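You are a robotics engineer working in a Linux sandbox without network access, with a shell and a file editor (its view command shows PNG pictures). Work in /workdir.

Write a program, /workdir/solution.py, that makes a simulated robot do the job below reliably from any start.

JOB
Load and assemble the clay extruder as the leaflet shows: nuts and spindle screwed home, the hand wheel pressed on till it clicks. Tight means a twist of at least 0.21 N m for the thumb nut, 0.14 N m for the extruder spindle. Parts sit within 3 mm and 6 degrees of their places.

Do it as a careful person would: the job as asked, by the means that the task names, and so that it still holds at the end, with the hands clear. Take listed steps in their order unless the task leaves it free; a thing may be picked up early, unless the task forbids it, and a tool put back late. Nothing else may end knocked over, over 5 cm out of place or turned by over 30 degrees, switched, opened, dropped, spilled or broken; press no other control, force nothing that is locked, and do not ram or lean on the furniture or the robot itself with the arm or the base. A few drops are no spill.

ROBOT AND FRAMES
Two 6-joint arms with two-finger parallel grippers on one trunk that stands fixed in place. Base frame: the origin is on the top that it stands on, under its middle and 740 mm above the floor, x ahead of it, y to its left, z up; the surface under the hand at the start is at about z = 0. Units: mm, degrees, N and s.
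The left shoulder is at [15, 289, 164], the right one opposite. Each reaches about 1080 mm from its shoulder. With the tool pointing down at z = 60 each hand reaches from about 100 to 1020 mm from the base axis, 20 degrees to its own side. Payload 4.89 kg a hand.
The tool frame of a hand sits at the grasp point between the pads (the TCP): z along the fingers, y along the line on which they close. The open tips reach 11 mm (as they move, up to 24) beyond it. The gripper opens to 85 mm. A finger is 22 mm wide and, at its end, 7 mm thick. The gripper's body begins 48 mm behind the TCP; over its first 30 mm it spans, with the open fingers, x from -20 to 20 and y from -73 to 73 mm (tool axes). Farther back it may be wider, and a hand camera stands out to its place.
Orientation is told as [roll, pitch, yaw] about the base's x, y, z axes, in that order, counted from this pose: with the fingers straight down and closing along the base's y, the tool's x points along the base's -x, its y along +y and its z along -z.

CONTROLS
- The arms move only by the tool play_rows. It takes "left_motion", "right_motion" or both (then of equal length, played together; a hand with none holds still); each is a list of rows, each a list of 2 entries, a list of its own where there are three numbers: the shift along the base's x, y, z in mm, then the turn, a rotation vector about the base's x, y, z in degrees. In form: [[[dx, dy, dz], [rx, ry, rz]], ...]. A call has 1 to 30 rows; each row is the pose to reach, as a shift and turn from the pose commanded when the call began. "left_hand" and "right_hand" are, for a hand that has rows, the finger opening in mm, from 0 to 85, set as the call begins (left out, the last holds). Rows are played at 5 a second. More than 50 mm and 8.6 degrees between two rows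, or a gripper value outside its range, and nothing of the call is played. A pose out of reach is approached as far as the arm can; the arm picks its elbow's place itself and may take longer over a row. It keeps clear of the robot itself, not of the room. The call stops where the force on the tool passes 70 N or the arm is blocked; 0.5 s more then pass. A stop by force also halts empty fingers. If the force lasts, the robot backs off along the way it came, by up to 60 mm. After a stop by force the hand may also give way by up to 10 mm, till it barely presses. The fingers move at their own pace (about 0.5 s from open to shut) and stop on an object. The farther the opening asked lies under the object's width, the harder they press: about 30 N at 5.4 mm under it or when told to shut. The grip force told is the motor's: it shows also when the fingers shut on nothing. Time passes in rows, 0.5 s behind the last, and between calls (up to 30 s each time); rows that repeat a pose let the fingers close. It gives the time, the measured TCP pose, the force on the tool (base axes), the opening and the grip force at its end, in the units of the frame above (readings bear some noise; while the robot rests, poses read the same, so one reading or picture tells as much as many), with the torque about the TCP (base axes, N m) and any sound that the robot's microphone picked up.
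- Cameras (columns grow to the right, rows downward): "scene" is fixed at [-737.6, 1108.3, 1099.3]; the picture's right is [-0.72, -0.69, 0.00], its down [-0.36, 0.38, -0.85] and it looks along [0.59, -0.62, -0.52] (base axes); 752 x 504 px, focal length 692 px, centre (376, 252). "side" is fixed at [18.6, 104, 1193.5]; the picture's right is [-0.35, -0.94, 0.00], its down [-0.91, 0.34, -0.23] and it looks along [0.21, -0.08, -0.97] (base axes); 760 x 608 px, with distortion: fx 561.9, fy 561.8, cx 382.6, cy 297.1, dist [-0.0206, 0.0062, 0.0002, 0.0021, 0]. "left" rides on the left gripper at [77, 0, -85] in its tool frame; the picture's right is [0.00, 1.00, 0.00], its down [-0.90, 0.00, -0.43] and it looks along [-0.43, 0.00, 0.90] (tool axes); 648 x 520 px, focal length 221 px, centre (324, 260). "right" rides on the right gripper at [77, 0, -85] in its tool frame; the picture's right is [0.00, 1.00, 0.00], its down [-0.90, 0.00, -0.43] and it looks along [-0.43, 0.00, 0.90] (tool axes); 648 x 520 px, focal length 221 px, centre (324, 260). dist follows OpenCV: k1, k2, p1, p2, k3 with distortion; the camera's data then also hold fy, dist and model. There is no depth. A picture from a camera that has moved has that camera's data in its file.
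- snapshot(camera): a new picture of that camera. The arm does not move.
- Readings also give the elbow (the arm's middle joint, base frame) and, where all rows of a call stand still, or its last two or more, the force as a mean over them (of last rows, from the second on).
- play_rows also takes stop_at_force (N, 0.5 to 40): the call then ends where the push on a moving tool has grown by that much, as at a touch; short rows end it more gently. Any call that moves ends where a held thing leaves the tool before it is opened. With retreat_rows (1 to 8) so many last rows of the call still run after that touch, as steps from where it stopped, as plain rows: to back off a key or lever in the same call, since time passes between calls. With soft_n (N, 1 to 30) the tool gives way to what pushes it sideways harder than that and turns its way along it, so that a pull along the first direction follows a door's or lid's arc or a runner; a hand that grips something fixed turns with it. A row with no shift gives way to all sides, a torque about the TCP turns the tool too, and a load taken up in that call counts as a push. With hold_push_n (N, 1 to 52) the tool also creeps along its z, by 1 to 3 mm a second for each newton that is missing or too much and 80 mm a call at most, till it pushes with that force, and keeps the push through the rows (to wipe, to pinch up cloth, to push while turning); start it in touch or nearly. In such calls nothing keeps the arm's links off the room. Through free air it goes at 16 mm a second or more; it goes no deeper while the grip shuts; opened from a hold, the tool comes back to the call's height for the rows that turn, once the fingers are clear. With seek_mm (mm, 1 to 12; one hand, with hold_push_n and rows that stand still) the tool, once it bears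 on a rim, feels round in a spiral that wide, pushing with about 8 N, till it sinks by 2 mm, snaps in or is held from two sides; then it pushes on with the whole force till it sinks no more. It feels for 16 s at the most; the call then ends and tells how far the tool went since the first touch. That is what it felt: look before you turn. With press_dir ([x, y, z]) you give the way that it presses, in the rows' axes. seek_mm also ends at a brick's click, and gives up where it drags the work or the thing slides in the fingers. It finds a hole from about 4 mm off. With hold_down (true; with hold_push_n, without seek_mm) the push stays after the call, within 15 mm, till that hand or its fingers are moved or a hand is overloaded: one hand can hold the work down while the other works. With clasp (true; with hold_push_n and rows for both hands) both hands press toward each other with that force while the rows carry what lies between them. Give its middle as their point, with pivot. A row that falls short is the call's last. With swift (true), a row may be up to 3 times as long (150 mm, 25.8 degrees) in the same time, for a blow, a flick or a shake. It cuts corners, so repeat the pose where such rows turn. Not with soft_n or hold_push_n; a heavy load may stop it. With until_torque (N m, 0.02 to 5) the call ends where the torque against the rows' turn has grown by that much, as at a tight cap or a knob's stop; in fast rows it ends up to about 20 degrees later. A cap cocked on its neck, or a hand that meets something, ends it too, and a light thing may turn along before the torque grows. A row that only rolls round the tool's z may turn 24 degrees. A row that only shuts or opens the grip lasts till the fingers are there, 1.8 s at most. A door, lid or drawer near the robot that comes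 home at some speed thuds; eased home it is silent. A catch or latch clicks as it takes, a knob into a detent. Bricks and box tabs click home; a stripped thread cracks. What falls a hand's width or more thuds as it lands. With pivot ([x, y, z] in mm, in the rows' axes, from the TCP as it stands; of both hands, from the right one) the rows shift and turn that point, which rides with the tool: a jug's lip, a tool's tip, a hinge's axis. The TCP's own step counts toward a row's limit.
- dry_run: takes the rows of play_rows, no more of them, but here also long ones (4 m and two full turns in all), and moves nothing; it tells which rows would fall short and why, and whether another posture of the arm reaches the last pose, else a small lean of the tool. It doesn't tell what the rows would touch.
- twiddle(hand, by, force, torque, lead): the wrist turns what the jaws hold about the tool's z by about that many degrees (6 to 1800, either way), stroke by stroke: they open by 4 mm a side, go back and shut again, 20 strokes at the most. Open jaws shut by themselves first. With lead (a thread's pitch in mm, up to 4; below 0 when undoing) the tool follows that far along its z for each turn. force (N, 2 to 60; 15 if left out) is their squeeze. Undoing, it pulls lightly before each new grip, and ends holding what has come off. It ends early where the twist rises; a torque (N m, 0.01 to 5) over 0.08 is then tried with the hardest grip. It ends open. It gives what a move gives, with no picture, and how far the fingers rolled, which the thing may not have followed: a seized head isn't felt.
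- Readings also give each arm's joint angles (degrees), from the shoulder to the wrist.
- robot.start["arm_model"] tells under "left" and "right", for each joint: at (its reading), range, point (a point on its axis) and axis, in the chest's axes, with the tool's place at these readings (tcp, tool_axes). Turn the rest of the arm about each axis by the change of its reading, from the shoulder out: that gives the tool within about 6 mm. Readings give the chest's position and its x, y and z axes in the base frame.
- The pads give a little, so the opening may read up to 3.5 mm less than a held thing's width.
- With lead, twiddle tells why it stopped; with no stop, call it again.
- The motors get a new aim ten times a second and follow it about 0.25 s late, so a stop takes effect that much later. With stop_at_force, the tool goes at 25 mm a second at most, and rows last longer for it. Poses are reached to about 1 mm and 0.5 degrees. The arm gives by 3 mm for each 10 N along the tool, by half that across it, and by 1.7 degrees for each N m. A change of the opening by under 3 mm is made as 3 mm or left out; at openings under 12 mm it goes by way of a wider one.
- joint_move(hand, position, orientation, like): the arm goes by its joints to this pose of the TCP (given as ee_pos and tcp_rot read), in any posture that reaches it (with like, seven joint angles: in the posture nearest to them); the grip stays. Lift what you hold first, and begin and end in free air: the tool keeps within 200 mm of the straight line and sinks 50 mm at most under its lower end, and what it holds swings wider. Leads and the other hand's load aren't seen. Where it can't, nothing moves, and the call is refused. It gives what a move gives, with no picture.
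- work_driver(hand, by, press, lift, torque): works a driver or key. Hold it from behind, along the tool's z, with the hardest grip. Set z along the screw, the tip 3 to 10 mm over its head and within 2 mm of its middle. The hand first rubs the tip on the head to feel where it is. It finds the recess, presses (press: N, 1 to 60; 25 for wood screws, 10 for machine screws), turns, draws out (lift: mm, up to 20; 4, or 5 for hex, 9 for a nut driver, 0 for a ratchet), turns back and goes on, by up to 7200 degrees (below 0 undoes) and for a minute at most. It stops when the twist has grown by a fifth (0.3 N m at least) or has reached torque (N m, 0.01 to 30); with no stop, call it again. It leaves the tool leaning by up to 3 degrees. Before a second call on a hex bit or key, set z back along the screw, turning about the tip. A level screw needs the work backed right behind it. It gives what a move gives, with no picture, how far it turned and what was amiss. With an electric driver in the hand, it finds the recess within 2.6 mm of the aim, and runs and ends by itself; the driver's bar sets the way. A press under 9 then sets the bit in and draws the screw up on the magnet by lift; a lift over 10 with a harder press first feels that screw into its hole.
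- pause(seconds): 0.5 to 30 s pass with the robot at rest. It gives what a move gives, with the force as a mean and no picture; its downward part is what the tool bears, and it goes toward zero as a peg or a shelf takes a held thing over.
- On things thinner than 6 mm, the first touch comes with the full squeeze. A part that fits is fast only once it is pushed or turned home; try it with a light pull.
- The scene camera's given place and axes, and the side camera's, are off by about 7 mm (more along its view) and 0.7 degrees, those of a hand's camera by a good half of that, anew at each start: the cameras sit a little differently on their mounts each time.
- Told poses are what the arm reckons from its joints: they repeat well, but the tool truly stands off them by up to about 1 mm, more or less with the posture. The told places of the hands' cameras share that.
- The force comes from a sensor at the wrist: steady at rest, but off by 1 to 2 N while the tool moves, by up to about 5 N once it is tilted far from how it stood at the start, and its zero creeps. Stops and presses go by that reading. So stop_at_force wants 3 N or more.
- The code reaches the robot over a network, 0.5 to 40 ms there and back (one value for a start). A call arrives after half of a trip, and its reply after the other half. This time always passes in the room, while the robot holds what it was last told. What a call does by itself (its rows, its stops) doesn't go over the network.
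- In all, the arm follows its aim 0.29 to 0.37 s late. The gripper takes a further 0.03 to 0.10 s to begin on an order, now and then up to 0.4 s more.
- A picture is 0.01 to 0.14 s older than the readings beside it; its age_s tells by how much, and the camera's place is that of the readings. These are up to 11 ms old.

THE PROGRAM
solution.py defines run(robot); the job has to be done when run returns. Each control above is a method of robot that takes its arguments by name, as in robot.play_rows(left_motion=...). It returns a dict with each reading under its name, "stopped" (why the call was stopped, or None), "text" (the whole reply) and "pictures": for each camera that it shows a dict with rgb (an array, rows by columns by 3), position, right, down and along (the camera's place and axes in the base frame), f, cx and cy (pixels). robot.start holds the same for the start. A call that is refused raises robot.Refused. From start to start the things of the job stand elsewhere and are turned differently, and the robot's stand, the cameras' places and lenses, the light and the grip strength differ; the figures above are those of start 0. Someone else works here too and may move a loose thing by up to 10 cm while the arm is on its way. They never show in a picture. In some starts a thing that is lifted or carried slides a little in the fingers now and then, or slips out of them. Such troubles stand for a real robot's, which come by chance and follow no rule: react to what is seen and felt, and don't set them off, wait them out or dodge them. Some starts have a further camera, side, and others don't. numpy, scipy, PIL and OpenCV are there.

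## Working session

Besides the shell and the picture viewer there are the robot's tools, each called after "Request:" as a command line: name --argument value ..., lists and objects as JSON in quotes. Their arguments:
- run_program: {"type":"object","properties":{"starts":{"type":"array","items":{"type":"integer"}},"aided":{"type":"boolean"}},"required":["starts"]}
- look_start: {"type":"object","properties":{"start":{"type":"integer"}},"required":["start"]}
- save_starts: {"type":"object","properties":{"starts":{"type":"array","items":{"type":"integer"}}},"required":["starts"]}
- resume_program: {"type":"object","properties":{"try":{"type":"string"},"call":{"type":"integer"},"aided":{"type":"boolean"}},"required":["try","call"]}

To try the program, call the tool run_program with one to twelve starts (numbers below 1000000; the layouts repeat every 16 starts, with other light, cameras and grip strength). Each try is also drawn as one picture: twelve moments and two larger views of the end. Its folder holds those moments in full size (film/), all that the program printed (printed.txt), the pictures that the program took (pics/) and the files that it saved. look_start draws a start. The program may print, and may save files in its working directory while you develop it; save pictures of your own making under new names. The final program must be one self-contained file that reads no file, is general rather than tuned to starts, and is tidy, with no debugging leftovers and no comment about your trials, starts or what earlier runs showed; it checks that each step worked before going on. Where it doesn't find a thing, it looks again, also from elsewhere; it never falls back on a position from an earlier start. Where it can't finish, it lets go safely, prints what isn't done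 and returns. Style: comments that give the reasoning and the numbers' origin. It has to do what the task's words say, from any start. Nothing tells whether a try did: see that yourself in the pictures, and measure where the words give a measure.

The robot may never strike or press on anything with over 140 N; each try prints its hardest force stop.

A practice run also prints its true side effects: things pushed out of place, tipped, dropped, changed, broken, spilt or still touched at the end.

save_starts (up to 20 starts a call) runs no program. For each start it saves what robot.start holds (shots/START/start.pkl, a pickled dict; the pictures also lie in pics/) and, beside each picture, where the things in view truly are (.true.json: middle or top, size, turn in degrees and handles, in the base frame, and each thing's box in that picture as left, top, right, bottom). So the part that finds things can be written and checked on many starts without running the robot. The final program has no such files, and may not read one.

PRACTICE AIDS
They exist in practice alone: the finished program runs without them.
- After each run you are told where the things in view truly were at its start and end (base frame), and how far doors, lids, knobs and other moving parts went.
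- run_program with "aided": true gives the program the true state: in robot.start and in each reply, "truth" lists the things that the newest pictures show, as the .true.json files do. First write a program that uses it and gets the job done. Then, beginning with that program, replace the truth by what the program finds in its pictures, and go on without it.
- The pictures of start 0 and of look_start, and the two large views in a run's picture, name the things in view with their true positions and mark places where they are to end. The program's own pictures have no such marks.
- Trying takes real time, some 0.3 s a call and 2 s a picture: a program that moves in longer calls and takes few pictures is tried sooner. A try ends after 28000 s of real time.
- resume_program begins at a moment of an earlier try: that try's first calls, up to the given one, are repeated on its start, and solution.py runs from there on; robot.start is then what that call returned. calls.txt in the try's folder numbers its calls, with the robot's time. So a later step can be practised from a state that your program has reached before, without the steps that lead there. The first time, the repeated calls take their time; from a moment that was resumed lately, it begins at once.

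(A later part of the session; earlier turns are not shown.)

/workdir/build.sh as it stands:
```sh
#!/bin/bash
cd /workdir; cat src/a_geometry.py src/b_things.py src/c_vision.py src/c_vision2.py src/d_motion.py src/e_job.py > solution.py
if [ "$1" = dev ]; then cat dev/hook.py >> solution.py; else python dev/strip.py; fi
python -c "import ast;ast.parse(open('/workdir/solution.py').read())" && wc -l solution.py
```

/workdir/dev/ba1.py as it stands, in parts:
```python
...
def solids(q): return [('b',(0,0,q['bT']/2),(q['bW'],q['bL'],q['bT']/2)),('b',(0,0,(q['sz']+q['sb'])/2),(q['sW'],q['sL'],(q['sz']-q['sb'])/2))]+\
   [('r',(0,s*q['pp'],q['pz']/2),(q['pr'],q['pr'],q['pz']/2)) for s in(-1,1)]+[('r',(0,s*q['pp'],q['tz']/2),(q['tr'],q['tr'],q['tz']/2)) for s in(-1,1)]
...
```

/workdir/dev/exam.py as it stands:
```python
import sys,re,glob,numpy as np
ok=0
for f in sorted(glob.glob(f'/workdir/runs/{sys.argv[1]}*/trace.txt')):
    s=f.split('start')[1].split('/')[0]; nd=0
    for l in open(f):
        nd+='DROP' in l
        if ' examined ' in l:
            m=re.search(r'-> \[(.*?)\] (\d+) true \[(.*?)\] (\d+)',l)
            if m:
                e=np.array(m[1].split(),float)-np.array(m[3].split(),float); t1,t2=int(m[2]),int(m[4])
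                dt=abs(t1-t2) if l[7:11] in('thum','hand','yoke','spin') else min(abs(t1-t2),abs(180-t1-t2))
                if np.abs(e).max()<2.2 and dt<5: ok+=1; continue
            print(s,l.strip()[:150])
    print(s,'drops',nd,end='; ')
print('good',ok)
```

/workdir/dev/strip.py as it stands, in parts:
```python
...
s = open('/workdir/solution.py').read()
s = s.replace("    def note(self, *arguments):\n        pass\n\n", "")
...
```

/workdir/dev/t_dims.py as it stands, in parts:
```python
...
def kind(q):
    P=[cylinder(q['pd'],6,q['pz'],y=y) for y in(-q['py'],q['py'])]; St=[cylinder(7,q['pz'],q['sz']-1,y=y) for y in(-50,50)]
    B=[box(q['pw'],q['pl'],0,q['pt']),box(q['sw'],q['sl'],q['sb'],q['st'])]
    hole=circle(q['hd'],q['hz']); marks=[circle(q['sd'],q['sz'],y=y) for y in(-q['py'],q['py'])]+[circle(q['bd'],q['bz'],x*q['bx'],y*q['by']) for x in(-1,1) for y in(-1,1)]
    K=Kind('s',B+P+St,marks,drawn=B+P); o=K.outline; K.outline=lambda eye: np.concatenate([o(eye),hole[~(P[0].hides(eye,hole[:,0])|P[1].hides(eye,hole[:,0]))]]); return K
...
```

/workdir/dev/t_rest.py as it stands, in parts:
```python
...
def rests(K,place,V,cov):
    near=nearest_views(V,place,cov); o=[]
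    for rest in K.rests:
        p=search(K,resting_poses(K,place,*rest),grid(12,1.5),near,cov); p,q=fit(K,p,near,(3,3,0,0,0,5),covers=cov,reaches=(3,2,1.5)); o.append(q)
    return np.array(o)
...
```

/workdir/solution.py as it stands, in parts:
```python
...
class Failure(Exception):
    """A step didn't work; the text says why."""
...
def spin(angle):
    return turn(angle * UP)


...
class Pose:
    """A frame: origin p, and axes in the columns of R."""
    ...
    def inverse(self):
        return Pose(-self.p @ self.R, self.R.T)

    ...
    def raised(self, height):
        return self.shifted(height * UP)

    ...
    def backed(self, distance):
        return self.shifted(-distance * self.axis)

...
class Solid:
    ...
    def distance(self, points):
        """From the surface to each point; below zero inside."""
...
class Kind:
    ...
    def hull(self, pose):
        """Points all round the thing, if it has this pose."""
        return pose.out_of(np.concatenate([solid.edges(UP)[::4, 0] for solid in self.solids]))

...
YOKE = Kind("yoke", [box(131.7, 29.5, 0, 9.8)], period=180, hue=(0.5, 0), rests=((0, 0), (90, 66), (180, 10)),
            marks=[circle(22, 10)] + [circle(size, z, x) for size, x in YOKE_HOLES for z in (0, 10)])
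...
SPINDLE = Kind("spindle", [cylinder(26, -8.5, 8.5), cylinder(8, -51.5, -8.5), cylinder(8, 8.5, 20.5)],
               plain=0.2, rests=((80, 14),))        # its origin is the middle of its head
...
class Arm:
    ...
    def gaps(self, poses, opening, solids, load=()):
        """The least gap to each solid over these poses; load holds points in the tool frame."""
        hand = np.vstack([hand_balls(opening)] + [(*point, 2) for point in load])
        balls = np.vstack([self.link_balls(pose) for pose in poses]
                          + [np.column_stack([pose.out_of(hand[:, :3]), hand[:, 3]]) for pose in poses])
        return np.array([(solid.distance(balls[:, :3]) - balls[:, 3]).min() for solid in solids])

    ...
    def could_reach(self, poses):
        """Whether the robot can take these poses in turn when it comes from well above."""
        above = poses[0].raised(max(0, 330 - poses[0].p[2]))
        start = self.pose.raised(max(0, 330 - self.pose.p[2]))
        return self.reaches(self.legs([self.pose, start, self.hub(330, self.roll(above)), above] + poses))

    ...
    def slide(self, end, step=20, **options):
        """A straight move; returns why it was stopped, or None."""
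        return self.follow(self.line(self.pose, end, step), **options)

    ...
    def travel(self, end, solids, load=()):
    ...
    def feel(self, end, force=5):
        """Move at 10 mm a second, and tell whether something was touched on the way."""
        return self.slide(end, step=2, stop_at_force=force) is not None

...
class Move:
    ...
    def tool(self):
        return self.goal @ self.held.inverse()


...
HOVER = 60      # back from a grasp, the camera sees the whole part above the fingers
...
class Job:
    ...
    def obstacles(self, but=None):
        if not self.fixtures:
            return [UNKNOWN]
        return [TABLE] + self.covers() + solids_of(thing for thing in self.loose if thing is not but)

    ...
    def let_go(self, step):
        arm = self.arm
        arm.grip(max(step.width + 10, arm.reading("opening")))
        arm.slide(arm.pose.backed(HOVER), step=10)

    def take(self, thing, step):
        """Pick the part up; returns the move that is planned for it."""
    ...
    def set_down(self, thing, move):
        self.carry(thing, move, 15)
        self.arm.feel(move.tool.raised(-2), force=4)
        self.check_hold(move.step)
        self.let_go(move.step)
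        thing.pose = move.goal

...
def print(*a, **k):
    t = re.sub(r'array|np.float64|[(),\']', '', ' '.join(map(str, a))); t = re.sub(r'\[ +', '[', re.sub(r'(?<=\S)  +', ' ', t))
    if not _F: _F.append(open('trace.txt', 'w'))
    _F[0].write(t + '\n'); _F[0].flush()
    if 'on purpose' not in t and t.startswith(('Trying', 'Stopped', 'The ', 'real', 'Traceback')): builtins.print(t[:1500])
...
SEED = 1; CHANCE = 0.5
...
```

Request:
run_program --starts '[64,65,67,69,72,75]' --aided true

```text
start 64: the program ran to its end; ended at 1642 s after 1041 calls; force stops 0; side effects: none; picture: runs/028_start64/film.png
truly, at the start (base frame, mm): star die middle [95.0, 28.0, 6.0], turned 18.0 degrees; extruder barrel middle [429.0, 5.0, 37.0], turned -76.0 degrees; pink clay billet middle [293.0, 327.0, 11.0], turned -26.0 degrees; yellow clay billet middle [316.0, 74.0, 11.0], turned 41.0 degrees; extruder piston middle [339.0, -209.0, 10.0], turned 179.0 degrees; extruder yoke middle [496.0, -122.0, 5.0], turned 176.0 degrees; thumb nut middle [235.0, -247.0, 8.0], turned -174.0 degrees; thumb nut middle [402.0, -520.0, 8.0], turned 71.0 degrees; extruder spindle middle [154.0, -136.0, 11.0], turned 167.0 degrees; hand wheel middle [401.0, -296.0, 10.0], turned 28.0 degrees; leaflet middle [603.0, 189.0, 133.0], turned -97.0 degrees; spindle rest middle [295.0, -420.0, 12.0], turned -90.0 degrees; blue clay billet middle [335.0, 240.0, 11.0], turned -90.0 degrees; ribbon die middle [235.0, 135.0, 6.0], turned -90.0 degrees
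truly, at the end (base frame, mm): star die middle [315.0, -85.0, 69.0], turned 69.0 degrees; extruder barrel middle [315.0, -85.0, 103.0], turned -61.0 degrees; pink clay billet middle [316.0, -85.0, 86.0], turned -115.0 degrees; yellow clay billet middle [314.0, -84.0, 108.0], turned 30.0 degrees; extruder piston middle [315.0, -86.0, 129.0], turned 169.0 degrees; extruder yoke middle [315.0, -85.0, 145.0], turned -90.0 degrees; thumb nut middle [315.0, -135.0, 158.0], turned 96.0 degrees; thumb nut middle [315.0, -35.0, 158.0], turned 57.0 degrees; extruder spindle middle [315.0, -85.0, 175.0], turned -153.0 degrees; hand wheel middle [315.0, -85.0, 209.0], turned 29.0 degrees; spindle rest middle [295.0, -420.0, 12.0], turned -90.0 degrees; blue clay billet middle [335.0, 240.0, 11.0], turned -90.0 degrees; leaflet middle [603.0, 189.0, 133.0], turned -97.0 degrees; clay flower middle [265.0, 732.0, 29.0], turned -90.0 degrees
Trying again: the piston slipped out of the fingers.
The extruder is loaded and assembled.
real 875

start 65: the program ran to its end; ended at 1489 s after 892 calls; force stops 0; side effects: none; picture: runs/028_start65/film.png
truly, at the start (base frame, mm): star die middle [135.0, 109.0, 6.0], turned 43.0 degrees; extruder barrel middle [370.0, -101.0, 37.0], turned 169.0 degrees; pink clay billet middle [185.0, 275.0, 11.0], turned 106.0 degrees; yellow clay billet middle [286.0, -171.0, 11.0], turned -37.0 degrees; extruder piston middle [275.0, -290.0, 10.0], turned -117.0 degrees; extruder yoke middle [454.0, -181.0, 5.0], turned -67.0 degrees; thumb nut middle [86.0, -50.0, 8.0], turned 162.0 degrees; thumb nut middle [154.0, 1.0, 8.0], turned -163.0 degrees; extruder spindle middle [-3.0, -233.0, 11.0], turned -157.0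 degrees; hand wheel middle [188.0, -457.0, 10.0], turned 94.0 degrees; leaflet middle [470.0, 302.0, 133.0], turned -106.0 degrees; spindle rest middle [245.0, -370.0, 12.0], turned -90.0 degrees
truly, at the end (base frame, mm): star die middle [265.0, -36.0, 69.0], turned -33.0 degrees; extruder barrel middle [265.0, -36.0, 103.0], turned -161.0 degrees; pink clay billet middle [264.0, -35.0, 86.0], turned -27.0 degrees; yellow clay billet middle [265.0, -36.0, 108.0], turned -133.0 degrees; extruder piston middle [265.0, -35.0, 129.0], turned -100.0 degrees; extruder yoke middle [264.0, -34.0, 145.0], turned 90.0 degrees; thumb nut middle [265.0, -85.0, 158.0], turned 87.0 degrees; thumb nut middle [265.0, 15.0, 158.0], turned 169.0 degrees; extruder spindle middle [264.0, -34.0, 175.0], turned -138.0 degrees; hand wheel middle [264.0, -34.0, 209.0], turned -120.0 degrees; leaflet middle [470.0, 302.0, 133.0], turned -106.0 degrees; spindle rest middle [245.0, -370.0, 12.0], turned -90.0 degrees; blue clay billet middle [285.0, 290.0, 11.0], turned -90.0 degrees
Trying again: the fingers didnt get the thumb nut.
The extruder is loaded and assembled.
real 794

start 67: the program ran to its end; ended at 1321 s after 845 calls; force stops 0; side effects: none; picture: runs/028_start67/film.png
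truly, at the start (base frame, mm): star die middle [306.0, 232.0, 6.0], turned 70.0 degrees; extruder barrel middle [31.0, 144.0, 37.0], turned 110.0 degrees; pink clay billet middle [196.0, 208.0, 11.0], turned 90.0 degrees; yellow clay billet middle [326.0, 70.0, 11.0], turned -114.0 degrees; extruder piston middle [95.0, 13.0, 10.0], turned 117.0 degrees; extruder yoke middle [379.0, -112.0, 5.0], turned -145.0 degrees; thumb nut middle [352.0, -414.0, 8.0], turned 16.0 degrees; thumb nut middle [195.0, -111.0, 8.0], turned 73.0 degrees; extruder spindle middle [106.0, -196.0, 11.0], turned -157.0 degrees; hand wheel middle [263.0, -256.0, 10.0], turned -93.0 degrees; leaflet middle [498.0, 286.0, 133.0], turned -96.0 degrees
truly, at the end (base frame, mm): star die middle [215.0, 15.0, 69.0], turned -35.0 degrees; extruder barrel middle [216.0, 16.0, 103.0], turned 111.0 degrees; pink clay billet middle [216.0, 16.0, 86.0], turned 71.0 degrees; yellow clay billet middle [215.0, 14.0, 108.0], turned -120.0 degrees; extruder piston middle [216.0, 15.0, 129.0], turned 28.0 degrees; extruder yoke middle [216.0, 15.0, 145.0], turned -90.0 degrees; thumb nut middle [215.0, 65.0, 158.0], turned -2.0 degrees; thumb nut middle [215.0, -35.0, 158.0], turned 82.0 degrees; extruder spindle middle [216.0, 15.0, 175.0], turned -100.0 degrees; hand wheel middle [216.0, 15.0, 209.0], turned -55.0 degrees; leaflet middle [498.0, 286.0, 133.0], turned -96.0 degrees; blue clay billet middle [235.0, 340.0, 11.0], turned -90.0 degrees; spindle rest middle [195.0, -320.0, 12.0], turned -90.0 degrees
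The extruder is loaded and assembled.
real 687

start 69: the program ran to its end; ended at 1534 s after 1014 calls; force stops 0; side effects: none; picture: runs/028_start69/film.png
truly, at the start (base frame, mm): star die middle [94.0, -61.0, 6.0], turned 50.0 degrees; extruder barrel middle [289.0, 207.0, 37.0], turned -134.0 degrees; pink clay billet middle [368.0, -2.0, 11.0], turned 40.0 degrees; yellow clay billet middle [149.0, 218.0, 11.0], turned 93.0 degrees; extruder piston middle [130.0, 53.0, 10.0], turned -71.0 degrees; extruder yoke middle [461.0, -206.0, 5.0], turned 178.0 degrees; thumb nut middle [234.0, -101.0, 8.0], turned -159.0 degrees; thumb nut middle [439.0, 64.0, 8.0], turned 9.0 degrees; extruder spindle middle [303.0, -126.0, 11.0], turned -127.0 degrees; hand wheel middle [143.0, -167.0, 10.0], turned -142.0 degrees; leaflet middle [509.0, 419.0, 133.0], turned -92.0 degrees; spindle rest middle [245.0, -270.0, 12.0], turned -90.0 degrees
truly, at the end (base frame, mm): star die middle [265.0, 65.0, 69.0], turned -18.0 degrees; extruder barrel middle [265.0, 65.0, 103.0], turned -164.0 degrees; pink clay billet middle [265.0, 65.0, 86.0], turned 72.0 degrees; yellow clay billet middle [266.0, 65.0, 108.0], turned 88.0 degrees; extruder piston middle [266.0, 65.0, 129.0], turned -102.0 degrees; extruder yoke middle [265.0, 64.0, 145.0], turned -90.0 degrees; thumb nut middle [265.0, 15.0, 158.0], turned 63.0 degrees; thumb nut middle [265.0, 115.0, 158.0], turned -10.0 degrees; extruder spindle middle [265.0, 64.0, 175.0], turned -139.0 degrees; hand wheel middle [265.0, 64.0, 209.0], turned -119.0 degrees; leaflet middle [509.0, 419.0, 133.0], turned -92.0 degrees; blue clay billet middle [285.0, 390.0, 11.0], turned -90.0 degrees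; spindle rest middle [245.0, -270.0, 12.0], turned -90.0 degrees; ribbon die middle [185.0, 285.0, 6.0], turned -90.0 degrees
Trying again: the fingers didnt get the thumb nut.
The extruder is loaded and assembled.
real 802

start 72: the program ran to its end; ended at 1443 s after 911 calls; force stops 0; side effects: none; picture: runs/028_start72/film.png
truly, at the start (base frame, mm): star die middle [116.0, 228.0, 6.0], turned 55.0 degrees; extruder barrel middle [395.0, 171.0, 37.0], turned 107.0 degrees; pink clay billet middle [379.0, 82.0, 11.0], turned -138.0 degrees; yellow clay billet middle [132.0, 3.0, 11.0], turned 95.0 degrees; extruder piston middle [277.0, -141.0, 10.0], turned 171.0 degrees; extruder yoke middle [404.0, -181.0, 5.0], turned -105.0 degrees; thumb nut middle [172.0, 125.0, 8.0], turned 86.0 degrees; thumb nut middle [291.0, -237.0, 8.0], turned 66.0 degrees; extruder spindle middle [196.0, -134.0, 11.0], turned 177.0 degrees; hand wheel middle [402.0, -59.0, 10.0], turned -106.0 degrees; leaflet middle [563.0, 283.0, 133.0], turned -90.0 degrees; blue clay billet middle [285.0, 340.0, 11.0], turned -90.0 degrees
truly, at the end (base frame, mm): star die middle [264.0, 15.0, 69.0], turned 167.0 degrees; extruder barrel middle [265.0, 14.0, 103.0], turned 66.0 degrees; pink clay billet middle [264.0, 15.0, 86.0], turned -152.0 degrees; yellow clay billet middle [265.0, 14.0, 108.0], turned 111.0 degrees; extruder piston middle [264.0, 15.0, 129.0], turned -171.0 degrees; extruder yoke middle [265.0, 16.0, 145.0], turned -89.0 degrees; thumb nut middle [265.0, -35.0, 158.0], turned 72.0 degrees; thumb nut middle [265.0, 65.0, 158.0], turned 25.0 degrees; extruder spindle middle [265.0, 16.0, 175.0], turned -116.0 degrees; hand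 wheel middle [265.0, 16.0, 209.0], turned -76.0 degrees; leaflet middle [563.0, 283.0, 133.0], turned -90.0 degrees; blue clay billet middle [285.0, 340.0, 11.0], turned -90.0 degrees; spindle rest middle [245.0, -320.0, 12.0], turned -90.0 degrees; ribbon die middle [185.0, 235.0, 6.0], turned -90.0 degrees
Trying again: the thumb nut slipped out of the fingers.
The extruder is loaded and assembled.
real 754

start 75: the program ran to its end; ended at 1433 s after 838 calls; force stops 0; side effects: none; picture: runs/028_start75/film.png
truly, at the start (base frame, mm): star die middle [178.0, 396.0, 6.0], turned -25.0 degrees; extruder barrel middle [-7.0, 156.0, 37.0], turned -9.0 degrees; pink clay billet middle [70.0, 104.0, 11.0], turned -120.0 degrees; yellow clay billet middle [250.0, 214.0, 11.0], turned -41.0 degrees; extruder piston middle [181.0, 144.0, 10.0], turned -172.0 degrees; extruder yoke middle [408.0, -40.0, 5.0], turned -7.0 degrees; thumb nut middle [401.0, -339.0, 8.0], turned -78.0 degrees; thumb nut middle [245.0, -412.0, 8.0], turned -102.0 degrees; extruder spindle middle [241.0, -210.0, 11.0], turned -39.0 degrees; hand wheel middle [190.0, -116.0, 10.0], turned -86.0 degrees; leaflet middle [472.0, 243.0, 133.0], turned -87.0 degrees
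truly, at the end (base frame, mm): star die middle [265.0, 16.0, 69.0], turned -85.0 degrees; extruder barrel middle [265.0, 15.0, 103.0], turned 7.0 degrees; pink clay billet middle [265.0, 14.0, 86.0], turned -93.0 degrees; yellow clay billet middle [265.0, 15.0, 108.0], turned -73.0 degrees; extruder piston middle [265.0, 15.0, 129.0], turned -169.0 degrees; extruder yoke middle [265.0, 15.0, 145.0], turned -90.0 degrees; thumb nut middle [265.0, -35.0, 158.0], turned -9.0 degrees; thumb nut middle [265.0, 65.0, 158.0], turned -13.0 degrees; extruder spindle middle [265.0, 15.0, 175.0], turned -115.0 degrees; hand wheel middle [265.0, 15.0, 209.0], turned -74.0 degrees; leaflet middle [472.0, 243.0, 133.0], turned -87.0 degrees; blue clay billet middle [285.0, 340.0, 11.0], turned -90.0 degrees; spindle rest middle [245.0, -320.0, 12.0], turned -90.0 degrees; ribbon die middle [185.0, 235.0, 6.0], turned -90.0 degrees
The extruder is loaded and assembled.
real 753
```

```bash
cd /workdir; grep -E "DROP|MISSING" runs/028*/trace.txt | cut -c6-110; python dev/exam.py 028
```

```text
028_start64/trace.txt: 192 DROP star die at [18.4 86.2 0. ]
028_start64/trace.txt: 916 DROP hand wheel at [445.3 17.1 -0. ]
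028_start65/trace.txt: 300 DROP yellow billet at [302.6 92.3 0. ]
028_start72/trace.txt: 151 DROP star die at [434.7 351.5 0. ]
028_start75/trace.txt: 154 DROP star die at [330.3 418.7 0. ]
028_start75/trace.txt: 336 DROP pink billet at [354.5 79.7 0. ]
64 981 l hand w examined [129.6 102.9 0. ] -> [129.1 102.6 9.4] 5 true [128.5 102.4 10. ] 0
64 drops 2; 65 drops 1; 67 drops 0; 69 drops 0; 72 drops 1; 75 drops 2; good 11
```

```bash
cd /workdir && cat > dev/place.py <<'EOF'

# ===== development only: leave parts in awkward places, to practise the recovery =====
_rng = []; _left = set()
_bring = Job.bring; _leans = leans_for
def _bring2(job, thing, step):
    global leans_for
    if not _rng: _rng.append(np.random.default_rng(int(abs(job.arm.stand.p[0]) * 1000) + SEED))
    g = _rng[0]; i = len(job.fitted)
    if i not in _left and (_left.add(i) or g.random() < CHANCE) and step.kind not in (YOKE, SPINDLE):
        leans_for = lambda swing: (35, 45, 20); job.aims = lambda t, s: [(s, t.kind.rests[0])]
        try: move = job.take(thing, step)
        finally: leans_for = _leans; del job.aims
        arm = job.arm; r = thing.kind.solids[0].half[0]; obs = job.obstacles(but=thing)
        for _ in range(300):
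            a = g.uniform(-120, 120); c, R0 = ((0, 0, 0), 48) if g.random() < 0.85 else ((60, 420 * arm.side, 0), 75)
            goal = Pose(c + spin(a) @ (R0 + r + 4, 0, 0), spin(g.uniform(0, 360)) @ move.goal.R); tool = goal @ move.held.inverse()
            ps = [tool, tool.backed(30), tool.backed(HOVER)]
            if any(map(arm.strained, ps)) or arm.gaps(ps, step.width + 10, obs[1:]).min() < 3: continue
            if min(s.distance(thing.kind.hull(p @ move.held)).min() for s in obs[1:] for p in ps) < 2 or not arm.could_reach(ps[::-1]): continue
            try: arm.travel(ps[2], obs, thing.kind.hull(move.held))
            except NoWay: continue
            arm.slide(tool.raised(3), step=5, stop_at_force=6); arm.feel(tool.raised(-2), force=4); job.let_go(step)
            print(f'{arm.robot.n:4} DROP {thing.kind.name} at', goal.p); raise Failure('left on purpose')
        job.set_down(thing, move)
    return _bring(job, thing, step)
Job.bring = _bring2
EOF
./build.sh dev && (echo "SEED = 1; CHANCE = 0.7"; cat dev/place.py) >> solution.py
```

```text
1509 solution.py
```

Request:
run_program --starts '[66,68,70,76]' --aided true

```text
start 66: the program ran to its end; ended at 2007 s after 1371 calls; force stops 0; side effects: none; picture: runs/029_start66/film.png
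truly, at the start (base frame, mm): star die middle [109.0, -1.0, 6.0], turned -77.0 degrees; extruder barrel middle [142.0, 205.0, 37.0], turned 4.0 degrees; pink clay billet middle [241.0, 166.0, 11.0], turned -44.0 degrees; yellow clay billet middle [430.0, 23.0, 11.0], turned -30.0 degrees; extruder piston middle [203.0, 71.0, 10.0], turned -42.0 degrees; extruder yoke middle [344.0, -229.0, 5.0], turned 170.0 degrees; thumb nut middle [222.0, -1.0, 8.0], turned -99.0 degrees; thumb nut middle [256.0, -122.0, 8.0], turned 146.0 degrees; extruder spindle middle [483.0, -265.0, 11.0], turned -94.0 degrees; hand wheel middle [486.0, -79.0, 10.0], turned -90.0 degrees; leaflet middle [573.0, 331.0, 133.0], turned -81.0 degrees
truly, at the end (base frame, mm): star die middle [315.0, 16.0, 69.0], turned 30.0 degrees; extruder barrel middle [315.0, 16.0, 103.0], turned -26.0 degrees; pink clay billet middle [316.0, 16.0, 86.0], turned -56.0 degrees; yellow clay billet middle [315.0, 18.0, 108.0], turned -110.0 degrees; extruder piston middle [315.0, 16.0, 129.0], turned 56.0 degrees; extruder yoke middle [315.0, 15.0, 145.0], turned -90.0 degrees; thumb nut middle [315.0, 65.0, 158.0], turned 141.0 degrees; thumb nut middle [315.0, -35.0, 158.0], turned 102.0 degrees; extruder spindle middle [315.0, 15.0, 175.0], turned -120.0 degrees; hand wheel middle [315.0, 15.0, 209.0], turned -76.0 degrees; leaflet middle [573.0, 331.0, 133.0], turned -81.0 degrees; blue clay billet middle [335.0, 340.0, 11.0], turned -90.0 degrees; spindle rest middle [295.0, -320.0, 12.0], turned -90.0 degrees; ribbon die middle [235.0, 235.0, 6.0], turned -90.0 degrees
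Trying again: the right hand was stopped on its way: stopped in row 4 right hand: the held thing left the tool; the commanded pose is now the measured one.
The extruder is loaded and assembled.
real 1079

start 68: the program ran to its end; ended at 1832 s after 1272 calls; force stops 0; side effects: none; picture: runs/029_start68/film.png
truly, at the start (base frame, mm): star die middle [320.0, 134.0, 6.0], turned 170.0 degrees; extruder barrel middle [191.0, -7.0, 37.0], turned 114.0 degrees; pink clay billet middle [141.0, 293.0, 11.0], turned -123.0 degrees; yellow clay billet middle [421.0, -45.0, 11.0], turned -122.0 degrees; extruder piston middle [482.0, -163.0, 10.0], turned 79.0 degrees; extruder yoke middle [367.0, -250.0, 5.0], turned 145.0 degrees; thumb nut middle [440.0, -108.0, 8.0], turned -136.0 degrees; thumb nut middle [243.0, -104.0, 8.0], turned -49.0 degrees; extruder spindle middle [175.0, -185.0, 11.0], turned -179.0 degrees; hand wheel middle [214.0, -484.0, 10.0], turned -1.0 degrees; leaflet middle [582.0, 166.0, 133.0], turned -83.0 degrees; blue clay billet middle [335.0, 240.0, 11.0], turned -90.0 degrees
truly, at the end (base frame, mm): star die middle [315.0, -85.0, 69.0], turned 141.0 degrees; extruder barrel middle [315.0, -85.0, 103.0], turned 69.0 degrees; pink clay billet middle [315.0, -87.0, 86.0], turned -148.0 degrees; yellow clay billet middle [315.0, -84.0, 108.0], turned -145.0 degrees; extruder piston middle [315.0, -85.0, 129.0], turned 51.0 degrees; extruder yoke middle [315.0, -86.0, 145.0], turned -90.0 degrees; thumb nut middle [315.0, -35.0, 158.0], turned 69.0 degrees; thumb nut middle [315.0, -135.0, 158.0], turned 4.0 degrees; extruder spindle middle [315.0, -86.0, 175.0], turned -157.0 degrees; hand wheel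 middle [315.0, -86.0, 209.0], turned -31.0 degrees; spindle rest middle [295.0, -420.0, 12.0], turned -90.0 degrees; blue clay billet middle [335.0, 240.0, 11.0], turned -90.0 degrees; leaflet middle [582.0, 166.0, 133.0], turned -83.0 degrees
The extruder is loaded and assembled.
real 1008

start 70: the program ran to its end; ended at 2243 s after 1446 calls; force stops 0; side effects: none; picture: runs/029_start70/film.png
truly, at the start (base frame, mm): star die middle [398.0, 174.0, 6.0], turned -119.0 degrees; extruder barrel middle [307.0, 300.0, 37.0], turned 75.0 degrees; pink clay billet middle [106.0, 111.0, 11.0], turned -105.0 degrees; yellow clay billet middle [389.0, 268.0, 11.0], turned 170.0 degrees; extruder piston middle [242.0, 221.0, 10.0], turned -45.0 degrees; extruder yoke middle [352.0, -136.0, 5.0], turned 156.0 degrees; thumb nut middle [226.0, 146.0, 8.0], turned -19.0 degrees; thumb nut middle [161.0, 45.0, 8.0], turned 142.0 degrees; extruder spindle middle [211.0, -150.0, 11.0], turned -162.0 degrees; hand wheel middle [484.0, -38.0, 10.0], turned -175.0 degrees; leaflet middle [596.0, 356.0, 133.0], turned -97.0 degrees; blue clay billet middle [335.0, 440.0, 11.0], turned -90.0 degrees
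truly, at the end (base frame, mm): star die middle [315.0, 115.0, 69.0], turned 69.0 degrees; extruder barrel middle [315.0, 115.0, 103.0], turned -166.0 degrees; pink clay billet middle [316.0, 115.0, 86.0], turned -3.0 degrees; yellow clay billet middle [315.0, 115.0, 108.0], turned -105.0 degrees; extruder piston middle [315.0, 114.0, 129.0], turned -78.0 degrees; extruder yoke middle [315.0, 115.0, 145.0], turned -90.0 degrees; thumb nut middle [315.0, 165.0, 158.0], turned 30.0 degrees; thumb nut middle [315.0, 65.0, 158.0], turned 166.0 degrees; extruder spindle middle [315.0, 115.0, 175.0], turned -116.0 degrees; hand wheel middle [315.0, 115.0, 209.0], turned 135.0 degrees; leaflet middle [596.0, 356.0, 133.0], turned -97.0 degrees; blue clay billet middle [335.0, 440.0, 11.0], turned -90.0 degrees; ribbon die middle [235.0, 335.0, 6.0], turned -90.0 degrees; spindle rest middle [295.0, -220.0, 12.0], turned -90.0 degrees
The extruder is loaded and assembled.
real 1197

start 76: the program ran to its end; ended at 1620 s after 1016 calls; force stops 0; side effects: none; picture: runs/029_start76/film.png
truly, at the start (base frame, mm): star die middle [412.0, 265.0, 6.0], turned 113.0 degrees; extruder barrel middle [308.0, 321.0, 37.0], turned 55.0 degrees; pink clay billet middle [226.0, 130.0, 11.0], turned 180.0 degrees; yellow clay billet middle [450.0, 103.0, 11.0], turned -83.0 degrees; extruder piston middle [317.0, -308.0, 10.0], turned 21.0 degrees; extruder yoke middle [287.0, -27.0, 5.0], turned -162.0 degrees; thumb nut middle [449.0, -80.0, 8.0], turned 169.0 degrees; thumb nut middle [271.0, -137.0, 8.0], turned -109.0 degrees; extruder spindle middle [224.0, -298.0, 11.0], turned 163.0 degrees; hand wheel middle [203.0, 58.0, 10.0], turned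 51.0 degrees; leaflet middle [582.0, 413.0, 133.0], turned -86.0 degrees
truly, at the end (base frame, mm): star die middle [315.0, 115.0, 69.0], turned 53.0 degrees; extruder barrel middle [315.0, 116.0, 103.0], turned -20.0 degrees; pink clay billet middle [315.0, 115.0, 86.0], turned -5.0 degrees; yellow clay billet middle [315.0, 117.0, 108.0], turned -105.0 degrees; extruder piston middle [316.0, 115.0, 129.0], turned -43.0 degrees; extruder yoke middle [315.0, 115.0, 145.0], turned -90.0 degrees; thumb nut middle [315.0, 65.0, 158.0], turned 165.0 degrees; thumb nut middle [315.0, 165.0, 158.0], turned -103.0 degrees; extruder spindle middle [315.0, 115.0, 175.0], turned -117.0 degrees; hand wheel middle [315.0, 115.0, 209.0], turned 45.0 degrees; leaflet middle [582.0, 413.0, 133.0], turned -86.0 degrees; blue clay billet middle [335.0, 440.0, 11.0], turned -90.0 degrees; ribbon die middle [235.0, 335.0, 6.0], turned -90.0 degrees; spindle rest middle [295.0, -220.0, 12.0], turned -90.0 degrees
Trying again: the yoke slipped out of the fingers.
The extruder is loaded and assembled.
real 856
```

```bash
cd /workdir; grep -E "DROP|MISSING" runs/029*/trace.txt | cut -c6-110 | sed 's/.trace.txt//'; python dev/exam.py 029; grep -h -A3 "yellow inspected" runs/029_start66/trace.txt | grep yellow | tail -2 | cut -c1-140
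```

```text
029_start66: 143 DROP star die at [48.2 -49.4 0. ]
029_start66: 382 DROP pink billet at [62.3 27.3 0. ]
029_start66: 557 DROP yellow billet at [60.2 -31.6 0. ]
029_start66: 751 DROP piston at [68.9 -6.4 0. ]
029_start66: 962 DROP thumb nut at [58.7 30.1 0. ]
029_start68: 178 DROP barrel at [57.3 -47.6 0. ]
029_start68: 392 DROP yellow billet at [41.9 -53.6 0. ]
029_start68: 588 DROP piston at [60.6 33.4 0. ]
029_start68: 882 DROP thumb nut at [52.5 -40. 0. ]
029_start68:1144 DROP hand wheel at [56.3 50.3 0. ]
029_start70: 142 DROP star die at [-31.7 61.3 0. ]
029_start70: 322 DROP barrel at [-33.5 66.5 0. ]
029_start70: 461 DROP pink billet at [59.3 -33.3 0. ]
029_start70: 658 DROP yellow billet at [68. 2. 0.]
029_start70: 914 DROP thumb nut at [61.5 24.1 0. ]
029_start70:1073 DROP thumb nut at [49.1 44.1 0. ]
029_start70:1317 DROP hand wheel at [61.4 -44. 0. ]
029_start76: 215 DROP pink billet at [60.5 31.1 0. ]
029_start76: 450 DROP piston at [57.5 38.5 0. ]
66 drops 5; 68 drops 5; 70 1138 l thumb examined [-265.1 -70.4 0. ] -> [-265.2 -71. 8.2] 6 true [-264.3 -71.2 8. ] 0
70 1386 l hand w examined [-252. -159. 0.] -> [-251.9 -158.9 10.6] 5 true [-252.3 -160.2 10. ] 0
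70 drops 7; 76 drops 2; good 21
 673 l yellow grasped [66.3 -35.2 33.1] lean 35 op 33.3 16.1 err [0.6 -1.2 0.1] tilt 0 2
 725 l yellow inspected [0.6 2. -0.1 0.1 -0.6 -0. ] [0.1 1.2 108. ] 0
```

```bash
cd /workdir && ./build.sh && cmp solution.py tmp/solution_027.py && echo same && awk 'length>110' solution.py | wc -l && grep -n -i -E "note|start [0-9]|trial|debug|truth|pickle|open\(" solution.py
```

```text
1418 solution.py
same
0
```

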